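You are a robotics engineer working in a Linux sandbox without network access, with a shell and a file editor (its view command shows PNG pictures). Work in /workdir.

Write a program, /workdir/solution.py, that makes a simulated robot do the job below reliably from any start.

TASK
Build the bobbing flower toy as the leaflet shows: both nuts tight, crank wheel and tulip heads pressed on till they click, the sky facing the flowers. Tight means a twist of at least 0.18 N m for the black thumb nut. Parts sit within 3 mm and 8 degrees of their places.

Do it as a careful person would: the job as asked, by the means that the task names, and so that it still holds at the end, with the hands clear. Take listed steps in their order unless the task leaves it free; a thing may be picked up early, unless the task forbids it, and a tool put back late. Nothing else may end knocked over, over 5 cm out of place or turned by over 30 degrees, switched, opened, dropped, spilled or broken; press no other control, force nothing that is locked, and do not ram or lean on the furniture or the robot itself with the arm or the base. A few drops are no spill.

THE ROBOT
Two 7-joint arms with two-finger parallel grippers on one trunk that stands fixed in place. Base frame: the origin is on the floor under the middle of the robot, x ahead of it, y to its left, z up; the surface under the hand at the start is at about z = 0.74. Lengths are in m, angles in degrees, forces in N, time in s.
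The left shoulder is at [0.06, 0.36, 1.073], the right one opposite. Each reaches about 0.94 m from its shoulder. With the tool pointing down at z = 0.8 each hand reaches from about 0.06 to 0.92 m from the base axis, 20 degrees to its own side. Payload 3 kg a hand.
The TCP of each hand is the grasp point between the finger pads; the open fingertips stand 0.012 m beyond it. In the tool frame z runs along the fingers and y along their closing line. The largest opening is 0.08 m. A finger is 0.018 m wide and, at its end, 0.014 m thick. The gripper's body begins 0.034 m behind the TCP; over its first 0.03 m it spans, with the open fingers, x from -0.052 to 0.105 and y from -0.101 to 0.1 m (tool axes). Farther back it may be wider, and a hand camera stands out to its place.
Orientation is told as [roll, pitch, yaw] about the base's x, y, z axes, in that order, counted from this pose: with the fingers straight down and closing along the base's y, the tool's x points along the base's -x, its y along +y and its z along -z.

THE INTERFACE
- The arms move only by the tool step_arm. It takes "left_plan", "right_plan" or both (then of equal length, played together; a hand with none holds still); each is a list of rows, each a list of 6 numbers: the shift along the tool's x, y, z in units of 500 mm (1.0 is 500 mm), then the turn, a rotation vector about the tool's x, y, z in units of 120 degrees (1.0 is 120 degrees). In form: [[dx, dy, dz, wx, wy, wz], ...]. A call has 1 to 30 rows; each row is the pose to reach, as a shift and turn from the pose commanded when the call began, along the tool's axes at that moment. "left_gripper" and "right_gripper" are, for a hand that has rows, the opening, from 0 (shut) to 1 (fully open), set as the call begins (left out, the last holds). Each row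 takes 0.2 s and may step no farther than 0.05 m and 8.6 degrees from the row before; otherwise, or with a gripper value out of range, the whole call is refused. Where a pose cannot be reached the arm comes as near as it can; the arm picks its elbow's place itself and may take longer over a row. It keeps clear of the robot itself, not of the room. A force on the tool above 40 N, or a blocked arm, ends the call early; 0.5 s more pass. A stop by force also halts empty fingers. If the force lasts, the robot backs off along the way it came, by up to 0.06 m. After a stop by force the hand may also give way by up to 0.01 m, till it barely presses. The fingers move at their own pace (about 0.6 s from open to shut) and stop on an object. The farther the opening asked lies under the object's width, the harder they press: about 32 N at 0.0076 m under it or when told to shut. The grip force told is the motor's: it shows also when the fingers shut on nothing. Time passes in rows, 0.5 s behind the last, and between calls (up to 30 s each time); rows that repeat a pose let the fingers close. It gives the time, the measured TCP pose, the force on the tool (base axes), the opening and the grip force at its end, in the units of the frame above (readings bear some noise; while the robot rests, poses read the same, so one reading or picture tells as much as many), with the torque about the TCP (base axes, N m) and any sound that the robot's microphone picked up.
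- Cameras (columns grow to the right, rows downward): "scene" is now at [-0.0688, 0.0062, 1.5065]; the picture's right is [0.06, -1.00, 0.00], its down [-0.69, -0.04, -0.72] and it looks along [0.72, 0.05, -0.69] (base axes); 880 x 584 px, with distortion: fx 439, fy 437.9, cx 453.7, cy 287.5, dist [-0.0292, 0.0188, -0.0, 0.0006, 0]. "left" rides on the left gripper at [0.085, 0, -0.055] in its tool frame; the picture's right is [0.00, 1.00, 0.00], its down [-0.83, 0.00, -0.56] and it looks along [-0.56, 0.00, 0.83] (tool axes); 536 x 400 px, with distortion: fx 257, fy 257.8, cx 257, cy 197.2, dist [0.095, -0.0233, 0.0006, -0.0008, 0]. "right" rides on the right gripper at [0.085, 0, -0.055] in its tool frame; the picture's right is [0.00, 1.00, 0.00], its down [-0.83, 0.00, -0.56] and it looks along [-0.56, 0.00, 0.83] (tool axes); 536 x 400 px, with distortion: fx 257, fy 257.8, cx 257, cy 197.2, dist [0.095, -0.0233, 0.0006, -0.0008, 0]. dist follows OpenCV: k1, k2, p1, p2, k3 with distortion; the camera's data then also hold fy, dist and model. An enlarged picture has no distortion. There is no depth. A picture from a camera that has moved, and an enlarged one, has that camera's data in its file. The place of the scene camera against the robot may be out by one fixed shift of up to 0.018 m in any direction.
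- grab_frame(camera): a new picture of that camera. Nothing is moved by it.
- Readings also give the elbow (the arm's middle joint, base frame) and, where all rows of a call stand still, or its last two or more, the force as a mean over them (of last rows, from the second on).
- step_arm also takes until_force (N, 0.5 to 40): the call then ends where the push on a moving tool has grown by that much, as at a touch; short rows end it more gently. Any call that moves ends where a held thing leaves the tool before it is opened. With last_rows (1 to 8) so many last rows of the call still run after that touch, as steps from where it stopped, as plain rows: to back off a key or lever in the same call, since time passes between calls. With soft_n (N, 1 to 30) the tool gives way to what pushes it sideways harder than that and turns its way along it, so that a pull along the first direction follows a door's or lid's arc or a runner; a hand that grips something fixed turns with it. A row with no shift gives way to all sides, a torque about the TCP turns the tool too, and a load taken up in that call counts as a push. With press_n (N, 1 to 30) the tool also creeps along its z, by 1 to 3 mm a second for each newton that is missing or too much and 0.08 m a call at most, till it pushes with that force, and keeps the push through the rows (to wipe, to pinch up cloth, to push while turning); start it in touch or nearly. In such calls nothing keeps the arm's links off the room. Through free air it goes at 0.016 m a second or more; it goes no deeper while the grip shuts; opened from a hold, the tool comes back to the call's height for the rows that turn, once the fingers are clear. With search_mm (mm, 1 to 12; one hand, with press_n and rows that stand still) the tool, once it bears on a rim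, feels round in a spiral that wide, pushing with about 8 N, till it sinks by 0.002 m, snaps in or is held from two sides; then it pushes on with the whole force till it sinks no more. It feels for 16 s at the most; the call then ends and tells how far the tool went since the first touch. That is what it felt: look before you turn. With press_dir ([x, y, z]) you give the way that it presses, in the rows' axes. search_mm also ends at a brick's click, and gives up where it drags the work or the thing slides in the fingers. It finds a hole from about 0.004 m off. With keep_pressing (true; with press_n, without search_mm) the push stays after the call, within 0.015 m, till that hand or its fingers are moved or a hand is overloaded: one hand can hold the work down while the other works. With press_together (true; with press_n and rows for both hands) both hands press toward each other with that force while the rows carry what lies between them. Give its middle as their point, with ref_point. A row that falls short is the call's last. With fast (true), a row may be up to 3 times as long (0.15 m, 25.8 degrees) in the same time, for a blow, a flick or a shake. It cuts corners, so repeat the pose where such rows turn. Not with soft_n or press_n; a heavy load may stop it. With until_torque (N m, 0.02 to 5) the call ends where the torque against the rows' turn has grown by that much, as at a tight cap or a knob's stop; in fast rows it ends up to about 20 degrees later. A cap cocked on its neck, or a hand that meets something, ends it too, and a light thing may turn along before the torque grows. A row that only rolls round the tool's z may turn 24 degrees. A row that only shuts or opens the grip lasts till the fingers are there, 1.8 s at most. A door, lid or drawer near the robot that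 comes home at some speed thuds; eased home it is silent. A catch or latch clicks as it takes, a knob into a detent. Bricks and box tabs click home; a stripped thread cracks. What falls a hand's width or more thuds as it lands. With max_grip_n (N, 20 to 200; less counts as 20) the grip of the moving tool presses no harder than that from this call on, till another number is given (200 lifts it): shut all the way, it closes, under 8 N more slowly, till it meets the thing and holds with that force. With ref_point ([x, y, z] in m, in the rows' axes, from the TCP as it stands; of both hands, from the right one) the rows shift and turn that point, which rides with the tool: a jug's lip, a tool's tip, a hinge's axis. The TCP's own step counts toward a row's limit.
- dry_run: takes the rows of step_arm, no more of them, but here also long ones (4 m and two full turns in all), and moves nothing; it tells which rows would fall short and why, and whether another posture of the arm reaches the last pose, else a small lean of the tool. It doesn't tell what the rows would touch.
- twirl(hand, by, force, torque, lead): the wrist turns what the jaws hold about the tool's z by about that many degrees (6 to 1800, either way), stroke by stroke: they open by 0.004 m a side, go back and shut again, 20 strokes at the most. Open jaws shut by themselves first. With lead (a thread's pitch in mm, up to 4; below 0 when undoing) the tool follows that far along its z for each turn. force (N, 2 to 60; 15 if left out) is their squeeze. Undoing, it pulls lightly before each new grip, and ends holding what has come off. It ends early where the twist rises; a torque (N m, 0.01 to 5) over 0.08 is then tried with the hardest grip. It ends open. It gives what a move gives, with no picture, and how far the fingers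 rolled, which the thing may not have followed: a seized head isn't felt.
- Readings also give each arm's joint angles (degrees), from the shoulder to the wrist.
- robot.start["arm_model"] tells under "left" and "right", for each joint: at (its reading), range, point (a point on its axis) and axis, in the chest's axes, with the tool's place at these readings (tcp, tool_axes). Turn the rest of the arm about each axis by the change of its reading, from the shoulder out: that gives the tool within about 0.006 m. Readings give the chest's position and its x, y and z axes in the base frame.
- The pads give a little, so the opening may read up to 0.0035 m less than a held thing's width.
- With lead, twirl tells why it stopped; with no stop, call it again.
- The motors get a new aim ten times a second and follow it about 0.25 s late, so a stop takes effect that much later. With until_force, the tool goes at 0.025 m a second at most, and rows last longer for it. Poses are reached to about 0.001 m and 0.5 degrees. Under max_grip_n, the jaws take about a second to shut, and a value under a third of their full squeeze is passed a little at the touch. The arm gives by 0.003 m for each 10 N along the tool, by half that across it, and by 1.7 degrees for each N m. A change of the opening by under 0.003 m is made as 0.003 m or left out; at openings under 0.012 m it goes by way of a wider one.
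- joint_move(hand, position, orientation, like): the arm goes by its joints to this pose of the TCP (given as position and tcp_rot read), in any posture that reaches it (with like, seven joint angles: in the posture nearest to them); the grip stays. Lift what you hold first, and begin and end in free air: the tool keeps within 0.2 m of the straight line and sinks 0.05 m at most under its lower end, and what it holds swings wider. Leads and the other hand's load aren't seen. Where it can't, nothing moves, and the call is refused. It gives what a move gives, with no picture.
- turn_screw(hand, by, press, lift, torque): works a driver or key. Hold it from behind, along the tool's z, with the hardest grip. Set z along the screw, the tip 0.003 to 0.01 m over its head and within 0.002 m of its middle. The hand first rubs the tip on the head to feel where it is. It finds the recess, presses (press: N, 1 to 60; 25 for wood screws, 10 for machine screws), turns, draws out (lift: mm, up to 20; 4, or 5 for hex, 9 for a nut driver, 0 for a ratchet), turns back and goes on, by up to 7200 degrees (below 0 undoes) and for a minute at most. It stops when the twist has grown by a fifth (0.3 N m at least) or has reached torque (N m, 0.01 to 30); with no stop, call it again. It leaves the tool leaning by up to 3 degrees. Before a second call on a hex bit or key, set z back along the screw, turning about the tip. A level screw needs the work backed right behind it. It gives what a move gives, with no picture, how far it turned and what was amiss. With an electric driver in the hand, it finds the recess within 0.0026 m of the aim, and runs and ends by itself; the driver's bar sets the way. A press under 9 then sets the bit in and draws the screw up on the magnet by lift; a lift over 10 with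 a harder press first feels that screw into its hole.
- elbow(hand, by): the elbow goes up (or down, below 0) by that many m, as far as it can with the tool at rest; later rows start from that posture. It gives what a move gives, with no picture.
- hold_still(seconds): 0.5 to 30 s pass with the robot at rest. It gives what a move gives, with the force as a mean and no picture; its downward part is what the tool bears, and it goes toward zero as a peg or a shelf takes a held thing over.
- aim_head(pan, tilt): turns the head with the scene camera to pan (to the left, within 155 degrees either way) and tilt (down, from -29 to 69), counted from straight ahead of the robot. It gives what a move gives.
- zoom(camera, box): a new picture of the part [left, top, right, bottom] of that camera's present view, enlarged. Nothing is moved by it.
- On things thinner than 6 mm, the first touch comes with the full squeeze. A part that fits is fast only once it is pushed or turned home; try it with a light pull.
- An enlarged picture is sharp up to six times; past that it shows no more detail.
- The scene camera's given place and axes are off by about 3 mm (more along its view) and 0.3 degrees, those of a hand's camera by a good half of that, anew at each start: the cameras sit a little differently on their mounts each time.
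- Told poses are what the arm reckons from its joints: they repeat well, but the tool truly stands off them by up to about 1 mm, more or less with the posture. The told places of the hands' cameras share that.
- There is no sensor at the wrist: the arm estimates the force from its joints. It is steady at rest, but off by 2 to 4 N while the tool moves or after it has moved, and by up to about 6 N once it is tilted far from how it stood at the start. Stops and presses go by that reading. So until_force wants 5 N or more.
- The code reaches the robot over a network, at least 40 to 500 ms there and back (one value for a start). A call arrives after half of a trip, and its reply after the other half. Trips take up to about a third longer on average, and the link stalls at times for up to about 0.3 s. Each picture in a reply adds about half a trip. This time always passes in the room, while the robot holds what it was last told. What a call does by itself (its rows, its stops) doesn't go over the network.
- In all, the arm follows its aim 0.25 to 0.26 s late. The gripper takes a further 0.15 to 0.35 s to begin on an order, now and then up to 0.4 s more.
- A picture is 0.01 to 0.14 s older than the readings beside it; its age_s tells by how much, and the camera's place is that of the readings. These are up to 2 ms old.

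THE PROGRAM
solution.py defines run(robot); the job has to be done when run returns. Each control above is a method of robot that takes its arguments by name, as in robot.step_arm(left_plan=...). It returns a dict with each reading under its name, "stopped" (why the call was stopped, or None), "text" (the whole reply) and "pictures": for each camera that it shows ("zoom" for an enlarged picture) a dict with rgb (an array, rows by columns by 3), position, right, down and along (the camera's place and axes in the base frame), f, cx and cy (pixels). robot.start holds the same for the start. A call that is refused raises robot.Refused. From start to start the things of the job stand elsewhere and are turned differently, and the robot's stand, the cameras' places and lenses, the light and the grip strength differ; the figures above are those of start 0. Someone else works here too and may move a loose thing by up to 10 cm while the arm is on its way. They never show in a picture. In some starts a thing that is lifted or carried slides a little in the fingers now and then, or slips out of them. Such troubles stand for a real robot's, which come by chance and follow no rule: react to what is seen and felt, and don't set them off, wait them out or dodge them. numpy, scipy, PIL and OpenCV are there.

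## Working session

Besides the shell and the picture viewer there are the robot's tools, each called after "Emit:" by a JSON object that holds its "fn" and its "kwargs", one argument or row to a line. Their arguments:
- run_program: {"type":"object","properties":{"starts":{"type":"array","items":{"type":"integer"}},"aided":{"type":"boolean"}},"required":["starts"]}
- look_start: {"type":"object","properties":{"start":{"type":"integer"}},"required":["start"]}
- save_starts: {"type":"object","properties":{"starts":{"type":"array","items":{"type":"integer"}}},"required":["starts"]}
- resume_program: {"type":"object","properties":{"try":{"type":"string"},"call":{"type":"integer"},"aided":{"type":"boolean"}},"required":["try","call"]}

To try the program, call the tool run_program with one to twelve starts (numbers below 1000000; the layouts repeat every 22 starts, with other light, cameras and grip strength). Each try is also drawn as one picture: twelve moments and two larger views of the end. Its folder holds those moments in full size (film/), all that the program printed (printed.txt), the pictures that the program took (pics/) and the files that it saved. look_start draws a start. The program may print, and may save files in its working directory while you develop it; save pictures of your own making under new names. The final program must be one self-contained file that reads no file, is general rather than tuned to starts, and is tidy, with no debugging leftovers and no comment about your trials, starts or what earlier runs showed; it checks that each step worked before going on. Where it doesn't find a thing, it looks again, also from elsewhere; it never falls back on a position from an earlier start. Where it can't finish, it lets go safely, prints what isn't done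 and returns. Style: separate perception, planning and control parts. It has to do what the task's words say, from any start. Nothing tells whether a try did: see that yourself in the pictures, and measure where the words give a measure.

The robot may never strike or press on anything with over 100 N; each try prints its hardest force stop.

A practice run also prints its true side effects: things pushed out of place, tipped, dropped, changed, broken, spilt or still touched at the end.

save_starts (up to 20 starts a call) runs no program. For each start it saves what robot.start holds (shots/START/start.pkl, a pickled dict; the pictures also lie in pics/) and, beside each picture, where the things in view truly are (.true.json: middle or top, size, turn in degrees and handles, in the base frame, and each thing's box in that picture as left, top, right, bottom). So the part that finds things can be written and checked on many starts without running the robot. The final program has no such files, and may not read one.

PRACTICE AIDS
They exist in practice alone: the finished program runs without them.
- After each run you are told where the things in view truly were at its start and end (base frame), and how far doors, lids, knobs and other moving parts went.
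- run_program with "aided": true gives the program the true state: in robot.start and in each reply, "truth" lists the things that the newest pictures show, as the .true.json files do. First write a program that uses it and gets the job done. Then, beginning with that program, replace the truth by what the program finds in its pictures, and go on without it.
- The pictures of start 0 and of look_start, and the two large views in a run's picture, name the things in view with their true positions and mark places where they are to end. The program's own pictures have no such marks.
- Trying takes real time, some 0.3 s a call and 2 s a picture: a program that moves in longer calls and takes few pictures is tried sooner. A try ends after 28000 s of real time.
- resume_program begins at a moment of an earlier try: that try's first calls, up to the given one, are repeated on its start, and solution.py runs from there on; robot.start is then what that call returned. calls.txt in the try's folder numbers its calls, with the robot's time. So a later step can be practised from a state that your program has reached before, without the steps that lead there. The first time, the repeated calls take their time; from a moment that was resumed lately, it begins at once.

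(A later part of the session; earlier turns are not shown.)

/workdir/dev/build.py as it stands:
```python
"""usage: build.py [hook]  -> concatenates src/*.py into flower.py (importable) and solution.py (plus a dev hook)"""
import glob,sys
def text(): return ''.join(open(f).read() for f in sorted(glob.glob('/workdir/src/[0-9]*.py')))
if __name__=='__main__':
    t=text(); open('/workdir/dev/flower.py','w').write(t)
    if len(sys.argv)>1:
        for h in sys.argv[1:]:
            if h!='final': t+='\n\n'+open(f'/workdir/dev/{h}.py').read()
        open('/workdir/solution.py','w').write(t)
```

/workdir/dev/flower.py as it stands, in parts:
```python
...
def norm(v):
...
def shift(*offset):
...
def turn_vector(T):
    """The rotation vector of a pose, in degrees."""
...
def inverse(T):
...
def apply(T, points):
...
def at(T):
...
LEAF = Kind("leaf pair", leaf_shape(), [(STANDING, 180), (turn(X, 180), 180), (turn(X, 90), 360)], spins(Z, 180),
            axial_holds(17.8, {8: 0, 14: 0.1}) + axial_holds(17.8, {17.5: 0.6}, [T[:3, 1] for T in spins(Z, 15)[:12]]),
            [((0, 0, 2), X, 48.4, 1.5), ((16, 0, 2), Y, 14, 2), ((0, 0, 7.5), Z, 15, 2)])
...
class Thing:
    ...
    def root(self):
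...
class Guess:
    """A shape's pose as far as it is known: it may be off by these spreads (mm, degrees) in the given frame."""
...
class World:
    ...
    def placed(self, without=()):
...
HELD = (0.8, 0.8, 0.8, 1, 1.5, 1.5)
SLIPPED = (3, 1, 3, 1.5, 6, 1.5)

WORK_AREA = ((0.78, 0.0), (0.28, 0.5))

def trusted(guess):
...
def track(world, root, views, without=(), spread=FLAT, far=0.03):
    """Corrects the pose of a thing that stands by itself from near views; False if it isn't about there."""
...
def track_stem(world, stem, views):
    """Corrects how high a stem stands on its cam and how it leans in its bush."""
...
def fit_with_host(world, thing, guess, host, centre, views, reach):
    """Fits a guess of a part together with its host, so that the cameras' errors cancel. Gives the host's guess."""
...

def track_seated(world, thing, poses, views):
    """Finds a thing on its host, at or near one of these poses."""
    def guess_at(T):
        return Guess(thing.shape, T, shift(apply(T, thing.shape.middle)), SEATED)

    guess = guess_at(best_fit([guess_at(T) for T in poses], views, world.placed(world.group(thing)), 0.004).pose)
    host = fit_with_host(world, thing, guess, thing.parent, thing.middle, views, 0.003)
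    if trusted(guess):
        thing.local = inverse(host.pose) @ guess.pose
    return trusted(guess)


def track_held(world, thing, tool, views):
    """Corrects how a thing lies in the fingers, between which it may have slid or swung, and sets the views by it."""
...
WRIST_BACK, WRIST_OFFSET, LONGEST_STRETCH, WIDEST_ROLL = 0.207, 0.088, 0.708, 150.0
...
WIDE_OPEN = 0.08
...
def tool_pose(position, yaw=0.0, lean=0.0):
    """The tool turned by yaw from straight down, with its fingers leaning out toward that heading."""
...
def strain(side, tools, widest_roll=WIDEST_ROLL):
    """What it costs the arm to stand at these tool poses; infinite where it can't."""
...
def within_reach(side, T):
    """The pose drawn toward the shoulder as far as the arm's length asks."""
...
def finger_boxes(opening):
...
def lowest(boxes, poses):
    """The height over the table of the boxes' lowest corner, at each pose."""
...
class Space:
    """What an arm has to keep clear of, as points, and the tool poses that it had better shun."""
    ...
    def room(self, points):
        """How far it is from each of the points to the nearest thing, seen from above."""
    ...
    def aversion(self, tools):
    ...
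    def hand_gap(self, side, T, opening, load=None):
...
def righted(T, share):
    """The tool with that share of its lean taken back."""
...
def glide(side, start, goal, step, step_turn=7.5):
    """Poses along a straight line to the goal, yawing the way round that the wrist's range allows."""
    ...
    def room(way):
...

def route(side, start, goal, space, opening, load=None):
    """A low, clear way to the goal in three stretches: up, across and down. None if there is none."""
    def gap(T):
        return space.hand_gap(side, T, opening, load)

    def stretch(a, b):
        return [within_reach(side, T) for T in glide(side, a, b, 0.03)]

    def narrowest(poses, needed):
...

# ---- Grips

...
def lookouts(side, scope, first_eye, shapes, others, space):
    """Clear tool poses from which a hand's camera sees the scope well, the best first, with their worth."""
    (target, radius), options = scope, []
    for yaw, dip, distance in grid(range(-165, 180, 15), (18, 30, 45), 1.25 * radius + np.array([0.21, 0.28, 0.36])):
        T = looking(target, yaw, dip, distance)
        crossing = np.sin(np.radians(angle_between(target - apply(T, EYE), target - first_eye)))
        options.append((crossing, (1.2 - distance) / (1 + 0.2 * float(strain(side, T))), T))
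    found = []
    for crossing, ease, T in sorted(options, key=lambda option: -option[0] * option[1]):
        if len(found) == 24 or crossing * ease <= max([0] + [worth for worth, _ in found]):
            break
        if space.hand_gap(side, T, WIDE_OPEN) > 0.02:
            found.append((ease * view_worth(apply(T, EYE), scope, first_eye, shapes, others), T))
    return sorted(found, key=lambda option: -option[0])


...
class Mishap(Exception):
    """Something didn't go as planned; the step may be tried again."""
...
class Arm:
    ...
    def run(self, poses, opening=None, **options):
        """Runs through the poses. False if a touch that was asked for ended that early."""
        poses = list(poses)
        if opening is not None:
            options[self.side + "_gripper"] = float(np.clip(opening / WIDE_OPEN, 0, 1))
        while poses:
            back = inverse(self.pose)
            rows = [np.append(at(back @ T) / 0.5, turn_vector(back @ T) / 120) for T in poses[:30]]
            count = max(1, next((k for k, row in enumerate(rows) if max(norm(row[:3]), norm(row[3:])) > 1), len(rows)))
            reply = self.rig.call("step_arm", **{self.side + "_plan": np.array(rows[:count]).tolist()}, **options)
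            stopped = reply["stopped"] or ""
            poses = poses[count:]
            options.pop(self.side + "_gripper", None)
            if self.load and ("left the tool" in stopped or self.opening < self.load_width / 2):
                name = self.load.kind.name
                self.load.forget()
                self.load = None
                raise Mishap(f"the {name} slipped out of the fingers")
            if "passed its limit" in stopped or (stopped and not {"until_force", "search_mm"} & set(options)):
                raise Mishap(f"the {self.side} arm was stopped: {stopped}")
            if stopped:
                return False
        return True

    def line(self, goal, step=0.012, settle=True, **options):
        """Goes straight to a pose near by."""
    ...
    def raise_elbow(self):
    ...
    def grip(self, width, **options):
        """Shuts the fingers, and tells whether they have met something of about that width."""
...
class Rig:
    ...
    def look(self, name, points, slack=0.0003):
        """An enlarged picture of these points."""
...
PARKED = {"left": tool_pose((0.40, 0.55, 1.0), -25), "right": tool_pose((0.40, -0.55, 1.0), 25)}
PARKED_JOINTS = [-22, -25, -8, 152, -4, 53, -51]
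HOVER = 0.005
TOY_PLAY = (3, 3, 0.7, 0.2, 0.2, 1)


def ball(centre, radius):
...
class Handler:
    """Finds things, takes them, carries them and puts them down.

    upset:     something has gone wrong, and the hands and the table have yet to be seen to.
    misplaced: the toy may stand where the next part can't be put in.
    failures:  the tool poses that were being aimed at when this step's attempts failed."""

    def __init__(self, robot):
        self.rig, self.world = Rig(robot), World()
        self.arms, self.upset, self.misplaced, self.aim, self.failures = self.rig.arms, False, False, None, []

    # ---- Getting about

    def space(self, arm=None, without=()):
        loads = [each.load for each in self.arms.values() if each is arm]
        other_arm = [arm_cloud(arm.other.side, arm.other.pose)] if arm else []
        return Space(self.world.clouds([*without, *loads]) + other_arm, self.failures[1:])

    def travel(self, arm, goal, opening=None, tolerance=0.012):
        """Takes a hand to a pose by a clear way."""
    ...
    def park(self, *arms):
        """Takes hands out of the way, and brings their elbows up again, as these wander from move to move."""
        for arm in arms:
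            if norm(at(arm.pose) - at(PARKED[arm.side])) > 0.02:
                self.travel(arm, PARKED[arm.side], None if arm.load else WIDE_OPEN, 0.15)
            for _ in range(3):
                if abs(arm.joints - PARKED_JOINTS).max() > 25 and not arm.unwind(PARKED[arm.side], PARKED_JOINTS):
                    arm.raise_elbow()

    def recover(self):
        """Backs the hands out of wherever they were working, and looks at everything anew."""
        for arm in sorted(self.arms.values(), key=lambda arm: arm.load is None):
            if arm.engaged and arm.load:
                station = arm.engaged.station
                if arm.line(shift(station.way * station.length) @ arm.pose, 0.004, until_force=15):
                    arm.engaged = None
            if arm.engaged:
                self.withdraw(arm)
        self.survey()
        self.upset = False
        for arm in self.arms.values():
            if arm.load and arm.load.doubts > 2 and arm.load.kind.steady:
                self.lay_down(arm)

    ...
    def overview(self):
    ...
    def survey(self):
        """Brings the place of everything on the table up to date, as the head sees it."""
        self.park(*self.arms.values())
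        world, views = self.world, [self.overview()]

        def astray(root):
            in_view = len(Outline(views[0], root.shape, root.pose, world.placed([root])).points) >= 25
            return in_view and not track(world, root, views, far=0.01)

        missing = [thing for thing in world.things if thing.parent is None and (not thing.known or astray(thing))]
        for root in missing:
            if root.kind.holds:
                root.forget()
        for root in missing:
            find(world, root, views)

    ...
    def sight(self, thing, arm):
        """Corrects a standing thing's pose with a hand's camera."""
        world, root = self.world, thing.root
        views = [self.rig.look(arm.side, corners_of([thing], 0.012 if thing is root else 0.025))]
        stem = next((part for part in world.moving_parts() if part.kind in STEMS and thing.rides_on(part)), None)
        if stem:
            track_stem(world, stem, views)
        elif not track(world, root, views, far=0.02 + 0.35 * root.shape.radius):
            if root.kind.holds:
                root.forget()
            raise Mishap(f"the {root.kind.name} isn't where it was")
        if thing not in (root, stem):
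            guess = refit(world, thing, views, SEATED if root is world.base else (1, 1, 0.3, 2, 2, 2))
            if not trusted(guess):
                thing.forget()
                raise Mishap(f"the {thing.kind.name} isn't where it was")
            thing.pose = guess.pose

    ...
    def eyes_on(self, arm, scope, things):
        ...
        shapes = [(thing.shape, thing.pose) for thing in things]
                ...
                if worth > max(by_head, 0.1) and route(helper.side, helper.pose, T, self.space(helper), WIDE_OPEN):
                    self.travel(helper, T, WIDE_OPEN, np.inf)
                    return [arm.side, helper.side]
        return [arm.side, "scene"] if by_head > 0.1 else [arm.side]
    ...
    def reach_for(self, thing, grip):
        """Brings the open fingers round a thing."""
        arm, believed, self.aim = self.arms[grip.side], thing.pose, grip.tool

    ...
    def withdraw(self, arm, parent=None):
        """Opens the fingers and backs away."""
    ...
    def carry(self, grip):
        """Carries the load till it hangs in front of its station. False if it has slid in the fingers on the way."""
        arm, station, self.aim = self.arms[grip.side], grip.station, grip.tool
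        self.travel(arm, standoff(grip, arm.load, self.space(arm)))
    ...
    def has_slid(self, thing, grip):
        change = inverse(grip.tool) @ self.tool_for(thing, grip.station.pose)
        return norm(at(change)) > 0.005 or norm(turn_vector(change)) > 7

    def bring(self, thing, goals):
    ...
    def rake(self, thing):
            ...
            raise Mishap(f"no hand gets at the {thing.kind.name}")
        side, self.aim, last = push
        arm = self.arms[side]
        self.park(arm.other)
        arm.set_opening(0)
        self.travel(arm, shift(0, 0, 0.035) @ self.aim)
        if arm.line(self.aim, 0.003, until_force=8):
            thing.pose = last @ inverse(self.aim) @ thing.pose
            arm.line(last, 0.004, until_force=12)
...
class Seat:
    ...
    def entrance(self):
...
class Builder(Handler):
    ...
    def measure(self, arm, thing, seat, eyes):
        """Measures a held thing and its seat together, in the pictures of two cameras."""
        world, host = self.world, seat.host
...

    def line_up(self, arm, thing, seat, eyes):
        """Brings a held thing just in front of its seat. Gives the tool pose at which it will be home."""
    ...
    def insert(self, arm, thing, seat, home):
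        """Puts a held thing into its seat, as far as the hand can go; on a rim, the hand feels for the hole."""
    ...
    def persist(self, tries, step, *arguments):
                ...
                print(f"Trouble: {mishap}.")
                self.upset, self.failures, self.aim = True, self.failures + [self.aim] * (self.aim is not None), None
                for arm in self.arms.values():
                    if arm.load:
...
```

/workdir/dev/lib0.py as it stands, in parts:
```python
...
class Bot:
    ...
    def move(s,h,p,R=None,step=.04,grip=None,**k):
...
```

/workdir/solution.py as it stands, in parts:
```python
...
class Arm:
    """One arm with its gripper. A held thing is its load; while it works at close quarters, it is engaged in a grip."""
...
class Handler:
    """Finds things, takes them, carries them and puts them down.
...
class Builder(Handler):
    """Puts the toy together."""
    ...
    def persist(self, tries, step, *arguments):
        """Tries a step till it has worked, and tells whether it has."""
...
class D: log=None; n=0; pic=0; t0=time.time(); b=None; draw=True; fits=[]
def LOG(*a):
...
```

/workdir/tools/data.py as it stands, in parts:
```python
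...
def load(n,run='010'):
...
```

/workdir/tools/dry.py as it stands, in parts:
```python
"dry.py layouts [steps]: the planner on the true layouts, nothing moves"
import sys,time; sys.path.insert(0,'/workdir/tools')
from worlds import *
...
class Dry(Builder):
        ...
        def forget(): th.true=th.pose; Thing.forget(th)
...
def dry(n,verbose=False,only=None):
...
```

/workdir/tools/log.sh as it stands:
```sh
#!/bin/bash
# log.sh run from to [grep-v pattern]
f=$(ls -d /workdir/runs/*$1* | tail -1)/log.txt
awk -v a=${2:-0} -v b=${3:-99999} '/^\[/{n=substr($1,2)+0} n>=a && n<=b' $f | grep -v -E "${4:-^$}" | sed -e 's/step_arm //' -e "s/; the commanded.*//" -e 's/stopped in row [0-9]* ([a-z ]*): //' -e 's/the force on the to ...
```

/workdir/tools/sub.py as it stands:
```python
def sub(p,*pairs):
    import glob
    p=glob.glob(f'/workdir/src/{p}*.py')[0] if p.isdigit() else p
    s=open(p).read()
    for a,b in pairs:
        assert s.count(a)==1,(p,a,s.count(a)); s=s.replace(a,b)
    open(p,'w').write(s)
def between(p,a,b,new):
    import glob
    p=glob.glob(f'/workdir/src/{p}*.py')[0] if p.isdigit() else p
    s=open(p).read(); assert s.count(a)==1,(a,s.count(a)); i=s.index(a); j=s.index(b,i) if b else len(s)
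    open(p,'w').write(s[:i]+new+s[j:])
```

```bash
cd /workdir && python tools/ov.py 048_start204 4 0.6 370 373-377; cp pics/a.png pics/b.png; python tools/ov.py 048_start211 4 0.6 415-424 433-436; W=190 tools/log.sh 048_start211 414 436 "withdraw" | grep -v "fit.*grp s0.[0-4]" | cut -c1-170 | head -70
```

```text
/workdir/runs/048_start204 3
/workdir/runs/048_start211 5
[414] right 1 {right_gripper: 0.0} [ 739.9 -221.7 755.2] yaw 73 lean 15>74 F [0.7 0.2 0.8] o 33.3 
[415] right 3 {} [ 740.1 -221.6 770.5] yaw 73 lean 15>75 F [ 0.3 0.2 -0.5] o 33.3 
[415] carry
[416] right 27 {} [694.9 113.7 995. ] yaw 75 lean 15>62 F [-0.4 1.1 -0.4] o 33.3 (J, [27, 43, 12, 71, -2, 53, -39]) 
[417] fit [417] red tulip s0.91 n85 d[-0.2 -0.6 0. 0.9 0.6 -0.8] {}
[418] right 6 {until_force: 8} [697.9 113.1 959.8] yaw 75 lean 15>68 F [-0.5 -0.3 1.3] o 33.3 
[418] eyes_on right
[419] left 20 {left_gripper: 1.0} [620.7 249.6 993.4] yaw -60 lean 18>-60 F [ 1.4 -0.4 -0.6] o 77.8 (J, [-21, 6, 30, 128, 18, 37, -65]) 
[419] -> eyes_on [right, left] 5.1s
[419] measure right red tulip
[421] fit [420, 421] red tulip s0.93 n156 d[-0.2 -0.6 -0. -0.1 0.4 -0.4] {left: [0.0, -0.4, -0.1]}
[421] fit [420, 421] grp s0.84 n257 d[ 0.4 0.5 0.4 2.5 -0.8 -0. ] {left: [0.9, 0.1, -0.4]}
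[421] fit [420, 421] grp s0.83 n261 d[ 0.9 0.6 -5.1 2.6 -0.7 -0. ] {left: [0.7, -0.3, 0.2]}
[421] fit [420, 421] red tulip s0.90 n151 d[-0.9 0.1 0.6 -0.8 -0.2 -0.1] | grp s0.82 n257 d[-0.1 -0.2 -0.1 0.2 -0.2 -0. ] {left: [1.1, -0.4, -0.7]}
[422] right 5 {until_force: 8} [699.2 110.9 956.4] yaw 75 lean 16>64 F [-0.2 1.7 0.2] o 33.3 
[422] insert right red tulip
[423] right 12 {until_force: 7} [699.9 111.2 949.8] yaw 75 lean 16>63 F [0.5 0.4 2. ] o 33.3 STOP touch
[424] right 5 {press_n: 9, , search_mm: 3} [698.8 111.9 948.7] yaw 75 lean 16>63 F [ 0.1 -1.1 8.7] o 33.3 
[424] !! insert the red tulip doesnt go in
[424] !! install the red tulip doesnt go in
[424] PRINT Trouble: the red tulip doesnt go in.
[424] recover
[425] right 8 {until_force: 15} [697.6 111.8 961.6] yaw 75 lean 16>63 F [ 0.3 0.2 -1.2] o 33.3 
[425] survey
[426] left 20 {left_gripper: 1.0} [399.5 549.9 999.6] yaw -25 lean 0>-25 F [ 2.7 -1.1 -1.1] o 77.8 (J, [-42, -23, 13, 153, 7, 49, -59]) 
[427] right 21 {} [ 495.4 -337.5 1027. ] yaw 41 lean 5>63 F [0.2 1.8 0.1] o 33.3 (J, [4, -17, -2, 145, 5, 50, -42]) 
[428] right 13 {} [ 400.1 -551.1 1000.4] yaw 25 lean 0>160 F [-1. 0.6 -0.4] o 33.3 
[429] fit [429] grp s0.87 n126 d[ 1.4 0.5 -0.1 0. -0. 0.1] {}
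[429] fit [429] leaflet s0.79 n58 d[ 1.1 -0.4 0.2 0. 0. -0.2] {}
[429] fit [429] leaflet s0.79 n58 d[ 1.1 -0.4 0.2 0. 0. -2.4] {}
[429] fit [429] leaflet s0.79 n58 d[ 6.1 -0.4 0.2 0. 0. 2. ] {}
[429] fit [429] grp s0.98 n85 d[ 0.7 0.6 0. -0. 0. -0.1] {}
[429] fit [429] grp s0.99 n169 d[ 0.5 0.4 -0.1 -0.1 0. -0. ] {}
[429] fit [429] grp s0.75 n127 d[ 0. 0. 0.1 -0. 0. 0. ] {}
[429] fit [429] grp s0.75 n126 d[ 0. 0. 0.1 -0. 0. 0. ] {}
[429] fit [429] grp s0.98 n195 d[ 2.9 0.9 0. -0. 0. -0. ] {}
[429] fit [429] yellow tulip s0.79 n24 d[-0. -0. -0. 0. -0. -3.2] {}
[429] fit [429] yellow tulip s0.80 n25 d[ 0. -0.1 -0. -0. -0. 1.1] {}
[429] fit [429] yellow tulip s0.91 n32 d[ 3.3 0. 0. 0. -0. -20. ] {}
[429] install red tulip
[429] misfit red tulip out 67.1 beside 727.4 askew 17.7
[429] plan red tulip
[429] -> plan 
 pick held
 place right [700.7 111.2 939.8] yaw 91 lean 15>78 open 55 back [ -3. -14. 53.] cost 0.0 in-part [ 0. -2. 16.] 0.2s
[429] carry
[430] right 19 {} [ 604.2 -99.8 1024.9] yaw 70 lean 10>78 F [-0.8 -0.3 0.3] o 33.3 (J, [17, 9, 7, 116, 10, 50, -52]) 
[431] right 14 {} [697.7 111.2 992.3] yaw 91 lean 15>79 F [-0.9 0.9 0.6] o 33.3 
[432] fit [432] red tulip s0.88 n85 d[-0.2 -0.6 -0. 1. 1.3 -1.6] {}
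[433] right 6 {until_force: 8} [700. 112. 958.4] yaw 91 lean 16>85 F [-0.3 0.4 1.6] o 33.3 
[433] eyes_on right
[434] left 21 {left_gripper: 1.0} [ 599.5 213.9 1024.4] yaw -45 lean 6>-47 F [ 2.5 -0.6 0.2] o 77.8 (J, [-22, 3, 37, 124, 2, 48, -31]) 
[434] -> eyes_on [right, left] 6.8s
[434] measure right red tulip
[436] fit [435, 436] red tulip s0.83 n164 d[-0.1 -0.6 -0.1 0.3 0.4 -2.2] {left: [0.1, -0.7, 0.2]}
[436] !! measure the medium stem isnt where it was
[436] !! install the medium stem isnt where it was
[436] PRINT Trouble: the medium stem isnt where it was.
[436] recover
```

```bash
cd /workdir && python tools/ov.py 048_start211 3 0.7 420 421 435 436 447-452; W=170 tools/log.sh 048_start211 436 458 "withdraw|leaflet|yellow|\{\} \[" | cut -c1-170 | head -40
```

```text
/workdir/runs/048_start211 6
[436] fit [435, 436] red tulip s0.83 n164 d[-0.1 -0.6 -0.1 0.3 0.4 -2.2] {left: [0.1, -0.7, 0.2]}
[436] fit [435, 436] grp s0.26 n146 d[-0.4 -1.5 2. 1.9 1.2 0. ] {left: [0.5, 0.6, 0.4]}
[436] fit [435, 436] grp s0.25 n148 d[-0.2 -1.6 -3.3 1.8 1.3 0. ] {left: [0.7, -0.1, 0.8]}
[436] fit [435, 436] red tulip s0.86 n166 d[-0.2 -0. 0.1 -0.2 -0. -0.6] | grp s0.16 n175 d[-0.3 -2.2 0.5 1.4 -0.3 0. ] {}
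[436] !! measure the medium stem isnt where it was
[436] !! install the medium stem isnt where it was
[436] PRINT Trouble: the medium stem isnt where it was.
[436] recover
[437] right 8 {until_force: 15} [699.3 112.5 977.3] yaw 91 lean 16>85 F [ 0.5 0.1 -0.8] o 33.3 
[437] survey
[438] left 21 {left_gripper: 1.0} [400.6 550.9 999.1] yaw -25 lean 0>2 F [ 2. 0. -0.8] o 77.8 (J, [-42, -22, 13, 153, 7, 49, -59]) 
[441] fit [441] grp s0.83 n121 d[-0.1 -0. -0. -0. -0. -0. ] {}
[441] fit [441] grp s1.00 n85 d[ 0. -0.4 0. -0. 0. -0. ] {}
[441] fit [441] grp s0.99 n169 d[ 0. 0.1 -0.1 -0.1 0. -0. ] {}
[441] fit [441] grp s0.75 n127 d[-0.1 -0. 0.1 -0. 0. 0.1] {}
[441] fit [441] grp s0.76 n127 d[-0.1 -0. 0.1 -0. 0. 0.1] {}
[441] fit [441] grp s0.97 n195 d[ 0.1 0. -0. -0. 0. -0. ] {}
[441] install red tulip
[441] misfit red tulip out 67.5 beside 727.3 askew 17.7
[441] plan red tulip
[441] -> plan 
 pick held
 place right [700.4 112.6 939.5] yaw 59 lean 16>54 open 55 back [ -9. -12. 53.] cost 0.0 in-part [-0. -0. 15.] 0.2s
[441] carry
[444] fit [444] red tulip s0.84 n83 d[-0.2 -0.6 0. 0.8 1. -1. ] {}
[445] right 6 {until_force: 8} [699.2 112.9 958.6] yaw 59 lean 17>56 F [0.1 0.8 1.1] o 33.3 
[445] eyes_on right
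[446] left 24 {left_gripper: 1.0} [ 772.4 236.5 1023.5] yaw -120 lean 6>-120 F [ 2.7 -0.5 -0.1] o 77.8 (J, [-12, 39, 29, 73, -13, 74, -104]) 
[446] -> eyes_on [right, left] 7.3s
[446] measure right red tulip
[448] fit [447, 448] red tulip s0.85 n213 d[-0.2 -0.6 -0.1 0.2 0.3 -1.6] {left: [0.3, -0.9, 0.1]}
[448] fit [447, 448] grp s0.80 n279 d[ 2.5 0. 0.1 1.7 -0.7 0. ] {left: [-0.0, 0.0, -0.6]}
[448] fit [447, 448] grp s0.82 n273 d[ 2.7 -0. -5.4 1.7 -0.5 0. ] {left: [-0.3, -0.4, -0.3]}
[448] fit [447, 448] red tulip s0.89 n184 d[-0.1 -0. -0. -0.1 0.4 0.1] | grp s0.82 n273 d[-0.1 0. -0.1 -0.6 -0. -0. ] {left: [-0.3, -0.4, -0.3]}
[449] right 4 {until_force: 8} [700.3 110.6 955.6] yaw 59 lean 15>54 F [-0.2 1.3 0.8] o 33.3 
[449] insert right red tulip
[450] right 11 {until_force: 7} [700.9 110.5 946.4] yaw 59 lean 16>55 F [-0.2 0.9 5.6] o 33.3 
[450] click_on right red tulip
[451] right 8 {press_n: 12, } [701.9 110.5 942.8] yaw 59 lean 16>55 F [-0.6 0.8 11.1] o 33.3 
[452] right 8 {press_n: 17, } [702.4 110.6 938.2] yaw 59 lean 16>54 F [-1.3 0.8 16.8] o 33.3 
```

View /workdir/pics/a.png

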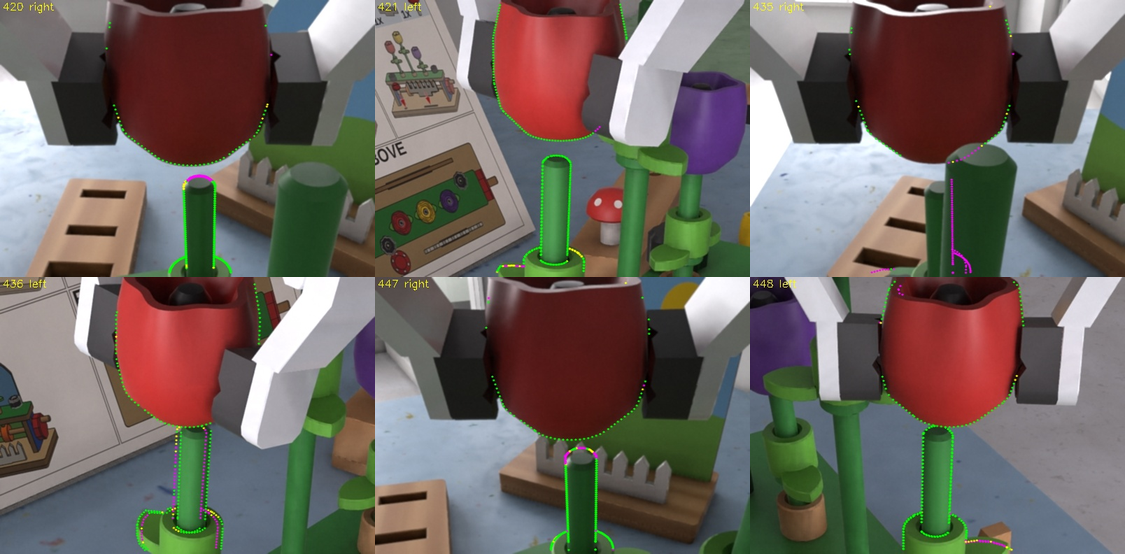

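```bash
cd /workdir && cat > /tmp/e4.py <<'EOF'
import sys; sys.path.insert(0,'/workdir/tools')
from sub import *
between('50','def route(side','# ---- Grips','''class Router:
    """Finds a clear way for a hand, in three stretches: up, across and down."""

    WIDE = 0.02

    def __init__(self, side, start, goal, space, opening, load=None):
        self.side, self.start, self.goal, self.space, self.opening, self.load = side, start, goal, space, opening, load
        self.needed = [min(0.7 * self.gap(T), 0.008) for T in (start, goal)]

    def gap(self, T):
        return self.space.hand_gap(self.side, T, self.opening, self.load)

    def stretch(self, a, b):
        return [within_reach(self.side, T) for T in glide(self.side, a, b, 0.03)]

    def narrowest(self, poses, needed):
        least = Space.FAR if np.isfinite(strain(self.side, np.array(poses), WIDEST_ROLL + 10)).all() else -1
        for T in poses:
            if least < needed:
                break
            least = min(least, self.gap(T))
        return least

    def completed(self, across):
        """The whole way with this stretch across, if the ways up and down are clear."""
        ends = self.stretch(self.start, across[0]), self.stretch(across[-1], self.goal)
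        clear = all(self.gap(T) >= needed for poses, needed in zip(ends, self.needed) for T in poses)
        return (ends[0], across, ends[1]) if clear else None

    def level(self, options, least_gap):
        """The first wide way that goes across level, or else the widest.

        Options: the share of its lean that the tool gives up, and how far it comes toward the robot at either end."""
        best = None
        for (righting, *backs), rise in itertools.product(options, (0, 0.025, 0.05, 0.08, 0.12, 0.16, 0.21, 0.27)):
            top = max(self.start[2, 3], self.goal[2, 3]) + rise
            first, last = (within_reach(self.side, shift(-back, 0, top - T[2, 3]) @ righted(T, righting))
                           for T, back in zip((self.start, self.goal), backs))
            across = self.stretch(first, last)
            width = self.narrowest(across, least_gap) if top <= 1.25 else -1
            way = width > least_gap and self.completed([first] + across)
            if way:
                best, least_gap = way, width
                if width > self.WIDE:
                    break
        return best

    def clearance(self, T):
        return min(lowest(self.load.shape.boxes, T @ self.load.local), lowest(finger_boxes(self.opening), T))

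    def sagging(self, way):
        """The way let down as far as there is room."""
        across, depths = way[1], np.zeros(len(way[1]))
        for k, T in enumerate(across):
            while depths[k] < self.clearance(T) - 0.065 and self.narrowest([shift(0, 0, -depths[k] - 0.025) @ T], 0) > 0.025:
                depths[k] += 0.025
        for k, end in ((0, self.start), (-1, self.goal)):
            depths[k] = min(depths[k], across[k][2, 3] - end[2, 3])
        rows = np.arange(len(across))
        depths = (depths + 0.033 * abs(rows - rows[:, None])).min(axis=1)
        return self.completed([shift(0, 0, -depth) @ T for depth, T in zip(depths, across)]) or way

    def exposure(self, way):
        """Height times distance: what makes a way a bad one to carry things by."""
        poses = np.array([T for stretch in way for T in stretch])
        return np.linalg.norm(np.diff(poses[:, :3, 3], axis=0), axis=1) @ (self.clearance(poses[1:]) + 0.02) ** 1.5

    def way(self):
        """The way, or None. A load is carried low, and past what is in the way rather than over it."""
        way = self.level([(righting, back, back) for righting in (0, 0.5) for back in (0, 0.06, 0.15)], 0.004)
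        if not (way and self.load):
            return way
        ahead = np.array([apply(T @ self.load.local, self.load.shape.middle)[0] for T in (self.start, self.goal)])
        lanes = [self.level([(0, *np.maximum(ahead - lane, 0))], self.WIDE) for lane in (0.66, 0.61) if ahead.max() > lane]
        return min((self.sagging(way) for way in [way, *lanes] if way), key=self.exposure)


def route(*arguments):
    return Router(*arguments).way()


''')
sub('50',('''        options.append((crossing, (1.2 - distance) / (1 + 0.2 * float(strain(side, T))), T))
''','''        options.append((crossing, (1.2 - distance) / (1 + 0.2 * float(strain(side, T)) + space.aversion(T)), T))
'''))
sub('60',('''self.opening < self.load_width / 2):''','''self.opening < 0.002):'''))
sub('35',('''def track_seated(''','''def track_at_seat(world, thing, tool, host, centre, views):
    """Measures a held thing and the host that it is to go onto together."""
    if not track_held(world, thing, tool, views):
        return False
    if host is world.base:
        track(world, host, views, spread=TOY_PLAY, far=0.015)
    else:
        track_stem(world, host, views)
    part = Guess(thing.shape, thing.pose, tool, HELD)
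    place = fit_with_host(world, thing, part, host, centre, views, 0.0015)
    if trusted(place):
        thing.pose, host.pose = part.pose, place.pose
    return trusted(place)


def track_seated('''),
('''SLIPPED = (3, 1, 3, 1.5, 6, 1.5)
''','''SLIPPED = (3, 1, 3, 1.5, 6, 1.5)
TOY_PLAY = (3, 3, 0.7, 0.2, 0.2, 1)
'''))
between('70','''        """Measures a held thing and its seat together, in the pictures of two cameras."""''','    def line_up(','''        """Measures a held thing and its seat together, with two cameras or, if the second is no help, with the hand's own."""
        (centre, radius), fingers = seat.scope, ball(at(arm.pose), 0.015)
        points = np.vstack([*[ball(point, 0.03) for point in seat.entrance], ball(centre, radius - 0.018), fingers])
        views = [self.rig.look(name, points, 0.0003 if name == arm.side else 0.0025) for name in eyes]
        if not any(track_at_seat(self.world, thing, arm.pose, seat.host, seat.entrance.mean(axis=0), views[:count])
                   for count in range(len(views), 0, -1)):
            raise Mishap(f"the {thing.kind.name} can't be made out at its place")

''')
sub('70',
('''TOY_PLAY = (3, 3, 0.7, 0.2, 0.2, 1)
''',''),
('''    failures:  the tool poses that were being aimed at when this step's attempts failed."""''',
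 '''    failures:  for each failed attempt at this step, the tool poses that it led to."""'''),
('''other_arm, self.failures[1:])''','''other_arm, sum(self.failures[1:], []))'''),
('''                self.upset, self.failures, self.aim = True, self.failures + [self.aim] * (self.aim is not None), None
''','''                self.failures.append(self.aims)
                self.upset, self.aims = True, []
'''),
('''self.misplaced, self.aim, self.failures = self.rig.arms, False, False, None, []''','''self.misplaced, self.aims, self.failures = self.rig.arms, False, False, [], []'''),
('''arm, believed, self.aim = self.arms[grip.side], thing.pose, grip.tool''','''arm, believed, self.aims = self.arms[grip.side], thing.pose, [grip.tool]'''),
('''arm, station, self.aim = self.arms[grip.side], grip.station, grip.tool''','''arm, station, self.aims = self.arms[grip.side], grip.station, [grip.tool]'''),
('''        side, self.aim, last = push
        arm = self.arms[side]
''','''        side, first, last = push
        arm, self.aims = self.arms[side], [first]
'''),
('''shift(0, 0, 0.035) @ self.aim)
        if arm.line(self.aim, 0.003, until_force=8):
            thing.pose = last @ inverse(self.aim) @ thing.pose''','''shift(0, 0, 0.035) @ first)
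        if arm.line(first, 0.003, until_force=8):
            thing.pose = last @ inverse(first) @ thing.pose'''),
('''                    self.travel(helper, T, WIDE_OPEN, np.inf)
''','''                    self.aims.append(T)
                    self.travel(helper, T, WIDE_OPEN, np.inf)
'''),
('''        """Takes hands out of the way, and brings their elbows up again, as these wander from move to move."""
        for arm in arms:
            if norm(at(arm.pose) - at(PARKED[arm.side])) > 0.02:
                self.travel(arm, PARKED[arm.side], None if arm.load else WIDE_OPEN, 0.15)
            for _ in range(3):
''','''        """Takes hands out of the way, and brings their elbows up again, as these wander from move to move.

        A hand with a load stays over the table."""
        for arm in arms:
            place = WAITING[arm.side] if arm.load else PARKED[arm.side]
            if norm(at(arm.pose) - at(place)) > 0.02:
                self.travel(arm, place, None if arm.load else WIDE_OPEN, 0.15)
            for _ in range(0 if arm.load else 3):
'''),
('''PARKED_JOINTS = ''','''WAITING = {"left": tool_pose((0.62, 0.42, 0.97), -25), "right": tool_pose((0.62, -0.42, 0.97), 25)}
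PARKED_JOINTS = '''),
('''                    arm.engaged = None
            if arm.engaged:
                self.withdraw(arm)
''','''                    arm.engaged = None
            if arm.engaged:
                self.withdraw(arm)
            if arm.load:
                arm.raise_elbow()
'''),
('''        self.park(*self.arms.values())
        world, views = self.world, [self.overview()]
''','''        self.park(*[arm for arm in self.arms.values() if not arm.load])
        world, views = self.world, [self.overview()]
'''),
('''root.pose, world.placed([root])).points) >= 25''','''root.pose, world.placed([root]) + views[0].hands).points) >= 25'''),
('''        elif not track(world, root, views, far=0.02 + 0.35 * root.shape.radius):
            if root.kind.holds:
                root.forget()
''','''        elif not track(world, root, views, far=0.02 + 0.35 * root.shape.radius) and not (arm.engaged and thing is not root):
            if root.kind.holds:
                root.forget()
'''),
('''        return norm(at(change)) > 0.005 or norm(turn_vector(change)) > 7
''','''        return norm(at(change)) > 0.005 or norm(turn_vector(change)) > (13 if thing.kind is LEAF else 7)
'''),
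)
EOF
python /tmp/e4.py && python dev/build.py && cat > tools/routes.py <<'EOF'
"routes.py layout: the carrying routes, from above and from the robot"
import sys; sys.path.insert(0,'/workdir/tools')
from dry import *
import dry as dm
R=[]
def way(s,arm,goal,opening):
    t=time.time(); r=route(arm.side,arm.pose,goal,s.space(arm),opening,arm.load)
    if r is None: s.out.append('NOWAY')
    elif arm.load:
        P=np.array([arm.pose]+[T for st in r for T in st]); step=np.linalg.norm(np.diff(P[:,:3,3],axis=0),axis=1).max()
        R.append((arm.load.kind.name,np.array([apply(T@arm.load.local,arm.load.shape.middle) for T in P]),s.space(arm).points,time.time()-t,step))
    arm.pose=goal
Dry.way=way
dry(int(sys.argv[1]))
ims=[]
for name,P,pts,t,step in R:
    im=np.full((330,300,3),255,'u1'); pts=pts[pts[:,0]>.45]
    top=lambda p:np.c_[150-p[:,1]*290,190-(p[:,0]-.45)*290].astype(int); side=lambda p:np.c_[150-p[:,1]*290,325-(p[:,2]-.74)*290].astype(int)
    for f in(top,side):
        q=f(pts); q=q[(q>=0).all(1)&(q[:,0]<300)&(q[:,1]<330)]; im[q[:,1],q[:,0]]=170
        cv2.polylines(im,[f(P).astype(np.int32)],False,(0,0,255),1)
    cv2.putText(im,f'{name} {len(P)} {t:.1f}s {step:.3f}',(2,12),0,.4,(0,0,0)); ims.append(im)
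while len(ims)%5: ims.append(ims[-1]*0)
cv2.imwrite('/workdir/pics/a.png',np.vstack([np.hstack(ims[i:i+5]) for i in range(0,len(ims),5)]))
EOF
OMP_NUM_THREADS=1 python tools/routes.py 11
```

```text
Traceback (most recent call last):
  File "/workdir/tools/routes.py", line 14, in <module>
    dry(int(sys.argv[1]))
    ~~~^^^^^^^^^^^^^^^^^^
  File "/workdir/tools/dry.py", line 83, in dry
    t=time.time(); m,T=b.carry_all(th,seat,verbose); b.out.append(th.kind.name[:3]+':'+m+(f'[{time.time()-t:.0f}s]' if time.time()-t>25 else ''))
                       ~~~~~~~~~~~^^^^^^^^^^^^^^^^^
  File "/workdir/tools/dry.py", line 65, in carry_all
    s.way(arm,standoff(b,th,s.space(arm)),a.width)
    ~~~~~^^^^^^^^^^^^^^^^^^^^^^^^^^^^^^^^^^^^^^^^^
  File "/workdir/tools/routes.py", line 7, in way
    t=time.time(); r=route(arm.side,arm.pose,goal,s.space(arm),opening,arm.load)
                     ~~~~~^^^^^^^^^^^^^^^^^^^^^^^^^^^^^^^^^^^^^^^^^^^^^^^^^^^^^^
  File "/workdir/dev/flower.py", line 1404, in route
    return Router(*arguments).way()
           ~~~~~~~~~~~~~~~~~~~~~~^^
  File "/workdir/dev/flower.py", line 1400, in way
    return min((self.sagging(way) for way in [way, *lanes] if way), key=self.exposure)
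  File "/workdir/dev/flower.py", line 1391, in exposure
    return np.linalg.norm(np.diff(poses[:, :3, 3], axis=0), axis=1) @ (self.clearance(poses[1:]) + 0.02) ** 1.5
                                                                       ~~~~~~~~~~~~~~^^^^^^^^^^^
  File "/workdir/dev/flower.py", line 1374, in clearance
    return min(lowest(self.load.shape.boxes, T @ self.load.local), lowest(finger_boxes(self.opening), T))
ValueError: The truth value of an array with more than one element is ambiguous. Use a.any() or a.all()
```

View /workdir/pics/a.png

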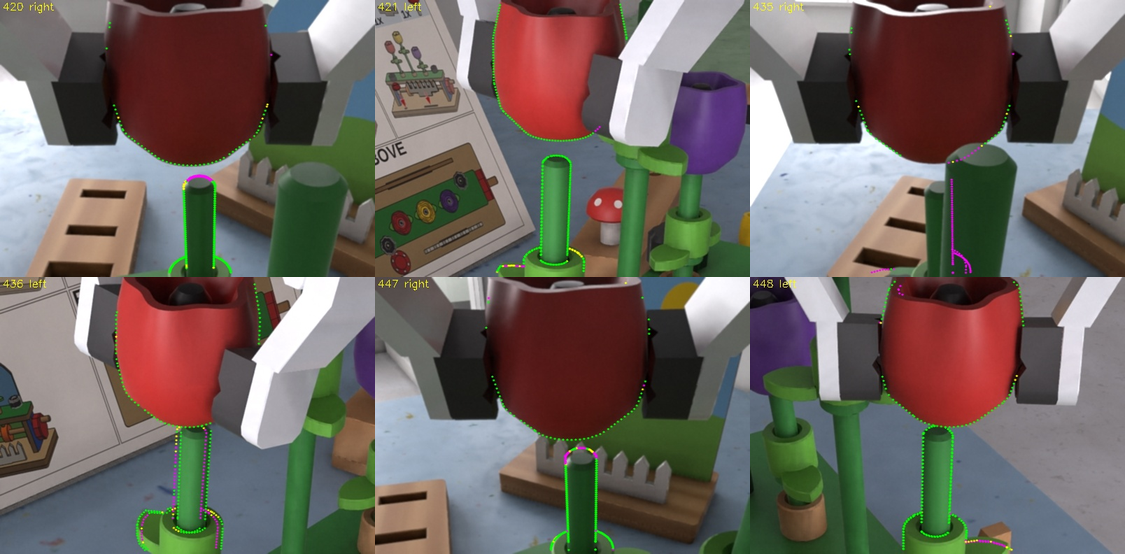

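```bash
cd /workdir && python - <<'EOF'
import sys; sys.path.insert(0,'/workdir/tools')
from sub import *
sub('50',("return min(lowest(self.load.shape.boxes, T @ self.load.local), lowest(finger_boxes(self.opening), T))","return np.minimum(lowest(self.load.shape.boxes, T @ self.load.local), lowest(finger_boxes(self.opening), T))"))
EOF
python dev/build.py; OMP_NUM_THREADS=1 python tools/routes.py 11 && echo ok
```

```text
11: wal:L <bas -7,-20,-2L> wal:L cam:R dec:L <cra -40,0,-9L> <bas -50,30,3R> 0.602/0.667 nut:L nut:R cra:LR sho:R med:R lon:R lea:R lea:R lea:R pur:R red:R yel:R <bas 0,-10,6R> toa:R <bas 0,-70,0R> fen:L(3) sky:L[-25 0.692 0.681]
ok
```

View /workdir/pics/a.png

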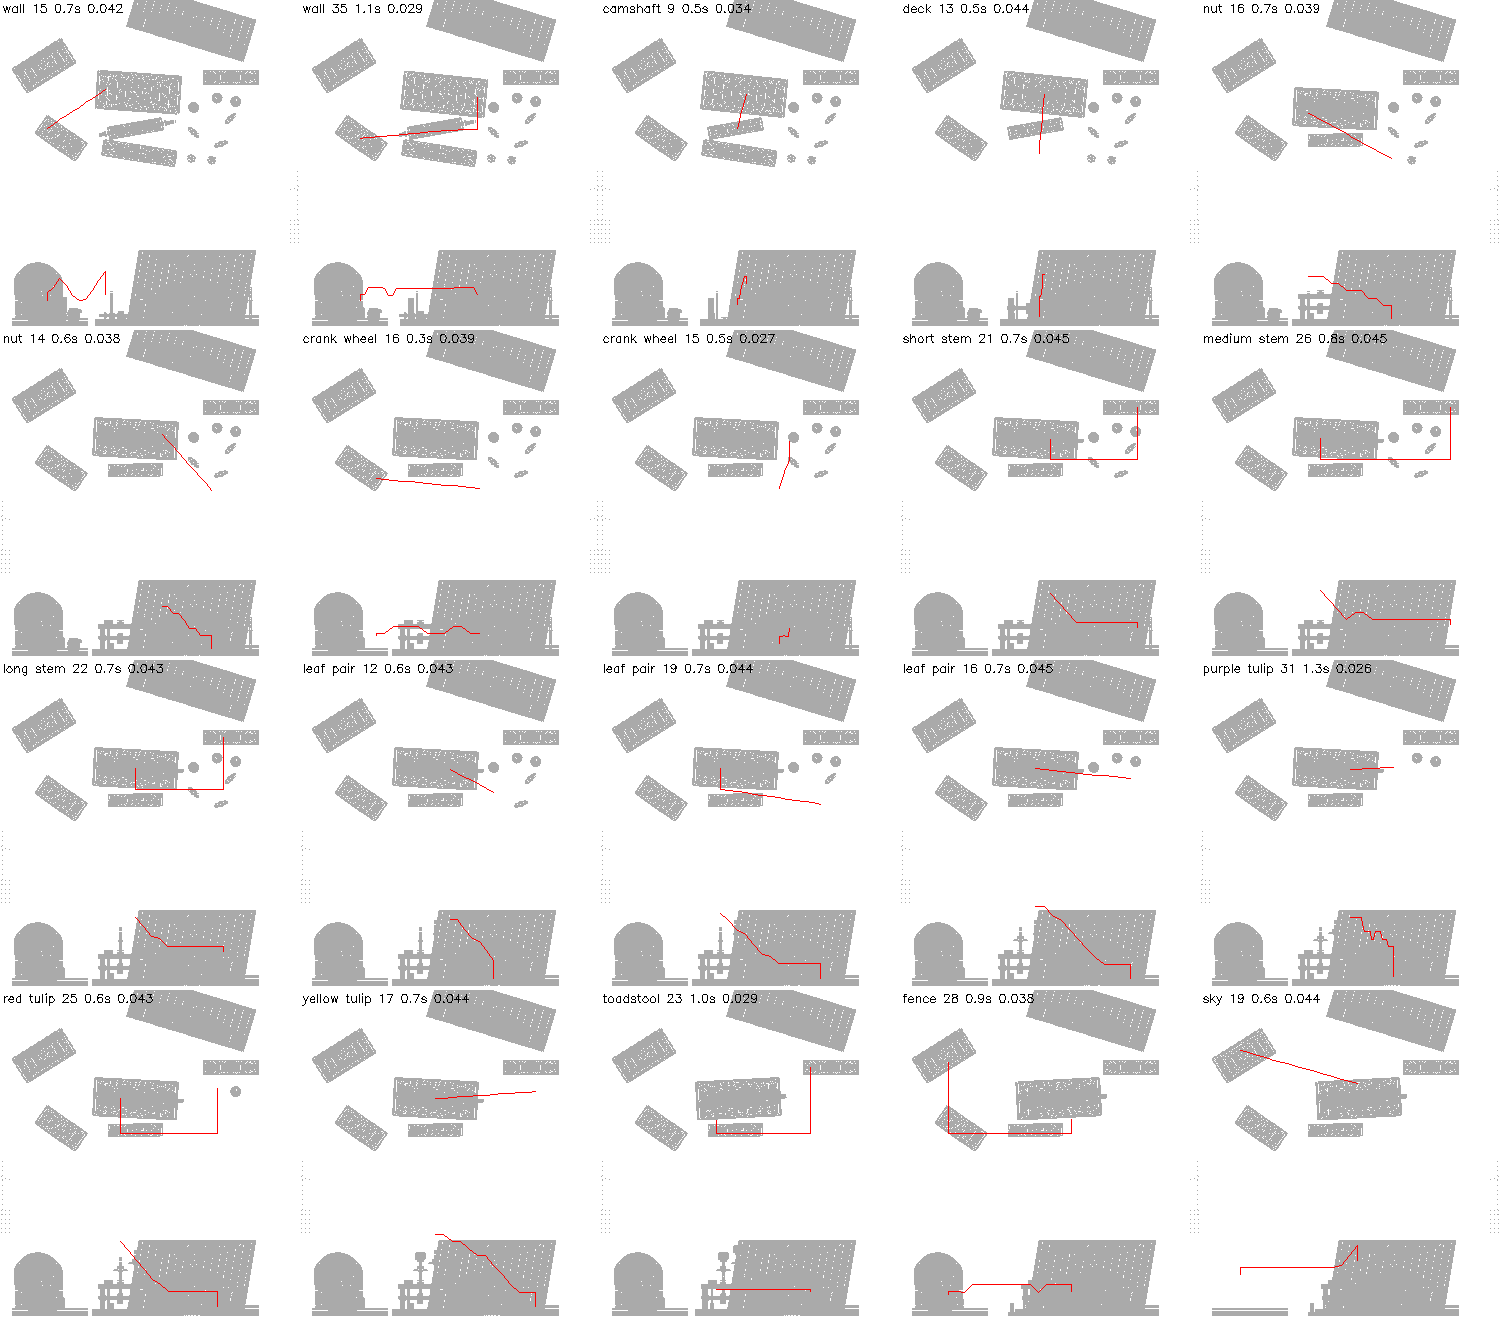

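```bash
cd /workdir && python - <<'EOF'
import sys; sys.path.insert(0,'/workdir/tools')
from sub import *
sub('50',('''        """The way let down as far as there is room."""''','''        """The way let down toward its ends as far as there is room."""'''),
('''        rows = np.arange(len(across))
''','''        rows, depths = np.arange(len(across)), np.maximum(np.minimum.accumulate(depths), np.minimum.accumulate(depths[::-1])[::-1])
'''),
('(self.clearance(poses[1:]) + 0.02) ** 1.5','(self.clearance(poses[1:]) + 0.04)'))
EOF
cat > dev/lab.py <<'EOF'
# drop lab (after full): lets parts fall on purpose
SEED=int(os.getcwd().split('start')[-1].split('/')[0]) if 'start' in os.getcwd() else 0
RNG=np.random.default_rng(SEED+int(time.time())%1000*1000); LAB=dict(p=1.0,steps=range(0,7),last=7,step=0,done=set())
exec(open('/workdir/dev/lab_set.py').read())
_carry=Handler.carry
def carry(s,grip):
    arm=s.arms[grip.side]
    if LAB['step'] in LAB['steps'] and LAB['step'] not in LAB['done']:
        LAB['done'].add(LAB['step'])
        if RNG.random()<LAB['p']: arm.drop_at=RNG.uniform(0,1)
    return _carry(s,grip)
Handler.carry=carry
_run=Arm.run
def arm_run(s,poses,opening=None,**o):
    u=getattr(s,'drop_at',None)
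    if u is None or not s.load: return _run(s,poses,opening,**o)
    s.drop_at=None; poses=list(poses); k=max(1,int(u*(len(poses)-2)))
    _run(s,poses[:k]); load=s.load; LOG('LAB drop',load.kind.name,f'u {u:.2f} at',(load.middle*1000).round()); load.forget(); s.load=None
    _run(s,[s.pose]*3,min(s.opening+.03,.08)); raise Mishap('LAB drop')
Arm.run=arm_run
_add=Builder.add
def add(s,thing,seat):
    LAB['step']=k=[t for t,_ in _steps(s.world)].index(thing); n=D.n; t=time.time(); ok=_add(s,thing,seat)
    LOG('LAB step',k,thing.kind.name,'OK' if ok else 'FAILED',D.n-n,'calls',round(time.time()-t),'s')
    if not ok and k>=13:
        s.persist(2,s.put_away); return True
    return ok
Builder.add=add
_steps=leaflet_steps
def leaflet_steps(w): return list(_steps(w))[:LAB['last']]
EOF
echo "LAB.update(p=1.0,steps=range(0,7),last=7)" > dev/lab_set.py
python dev/build.py dbg full lab; python -c "
import ast;ast.parse(open('solution.py').read())"
```

```text
(no output)
```

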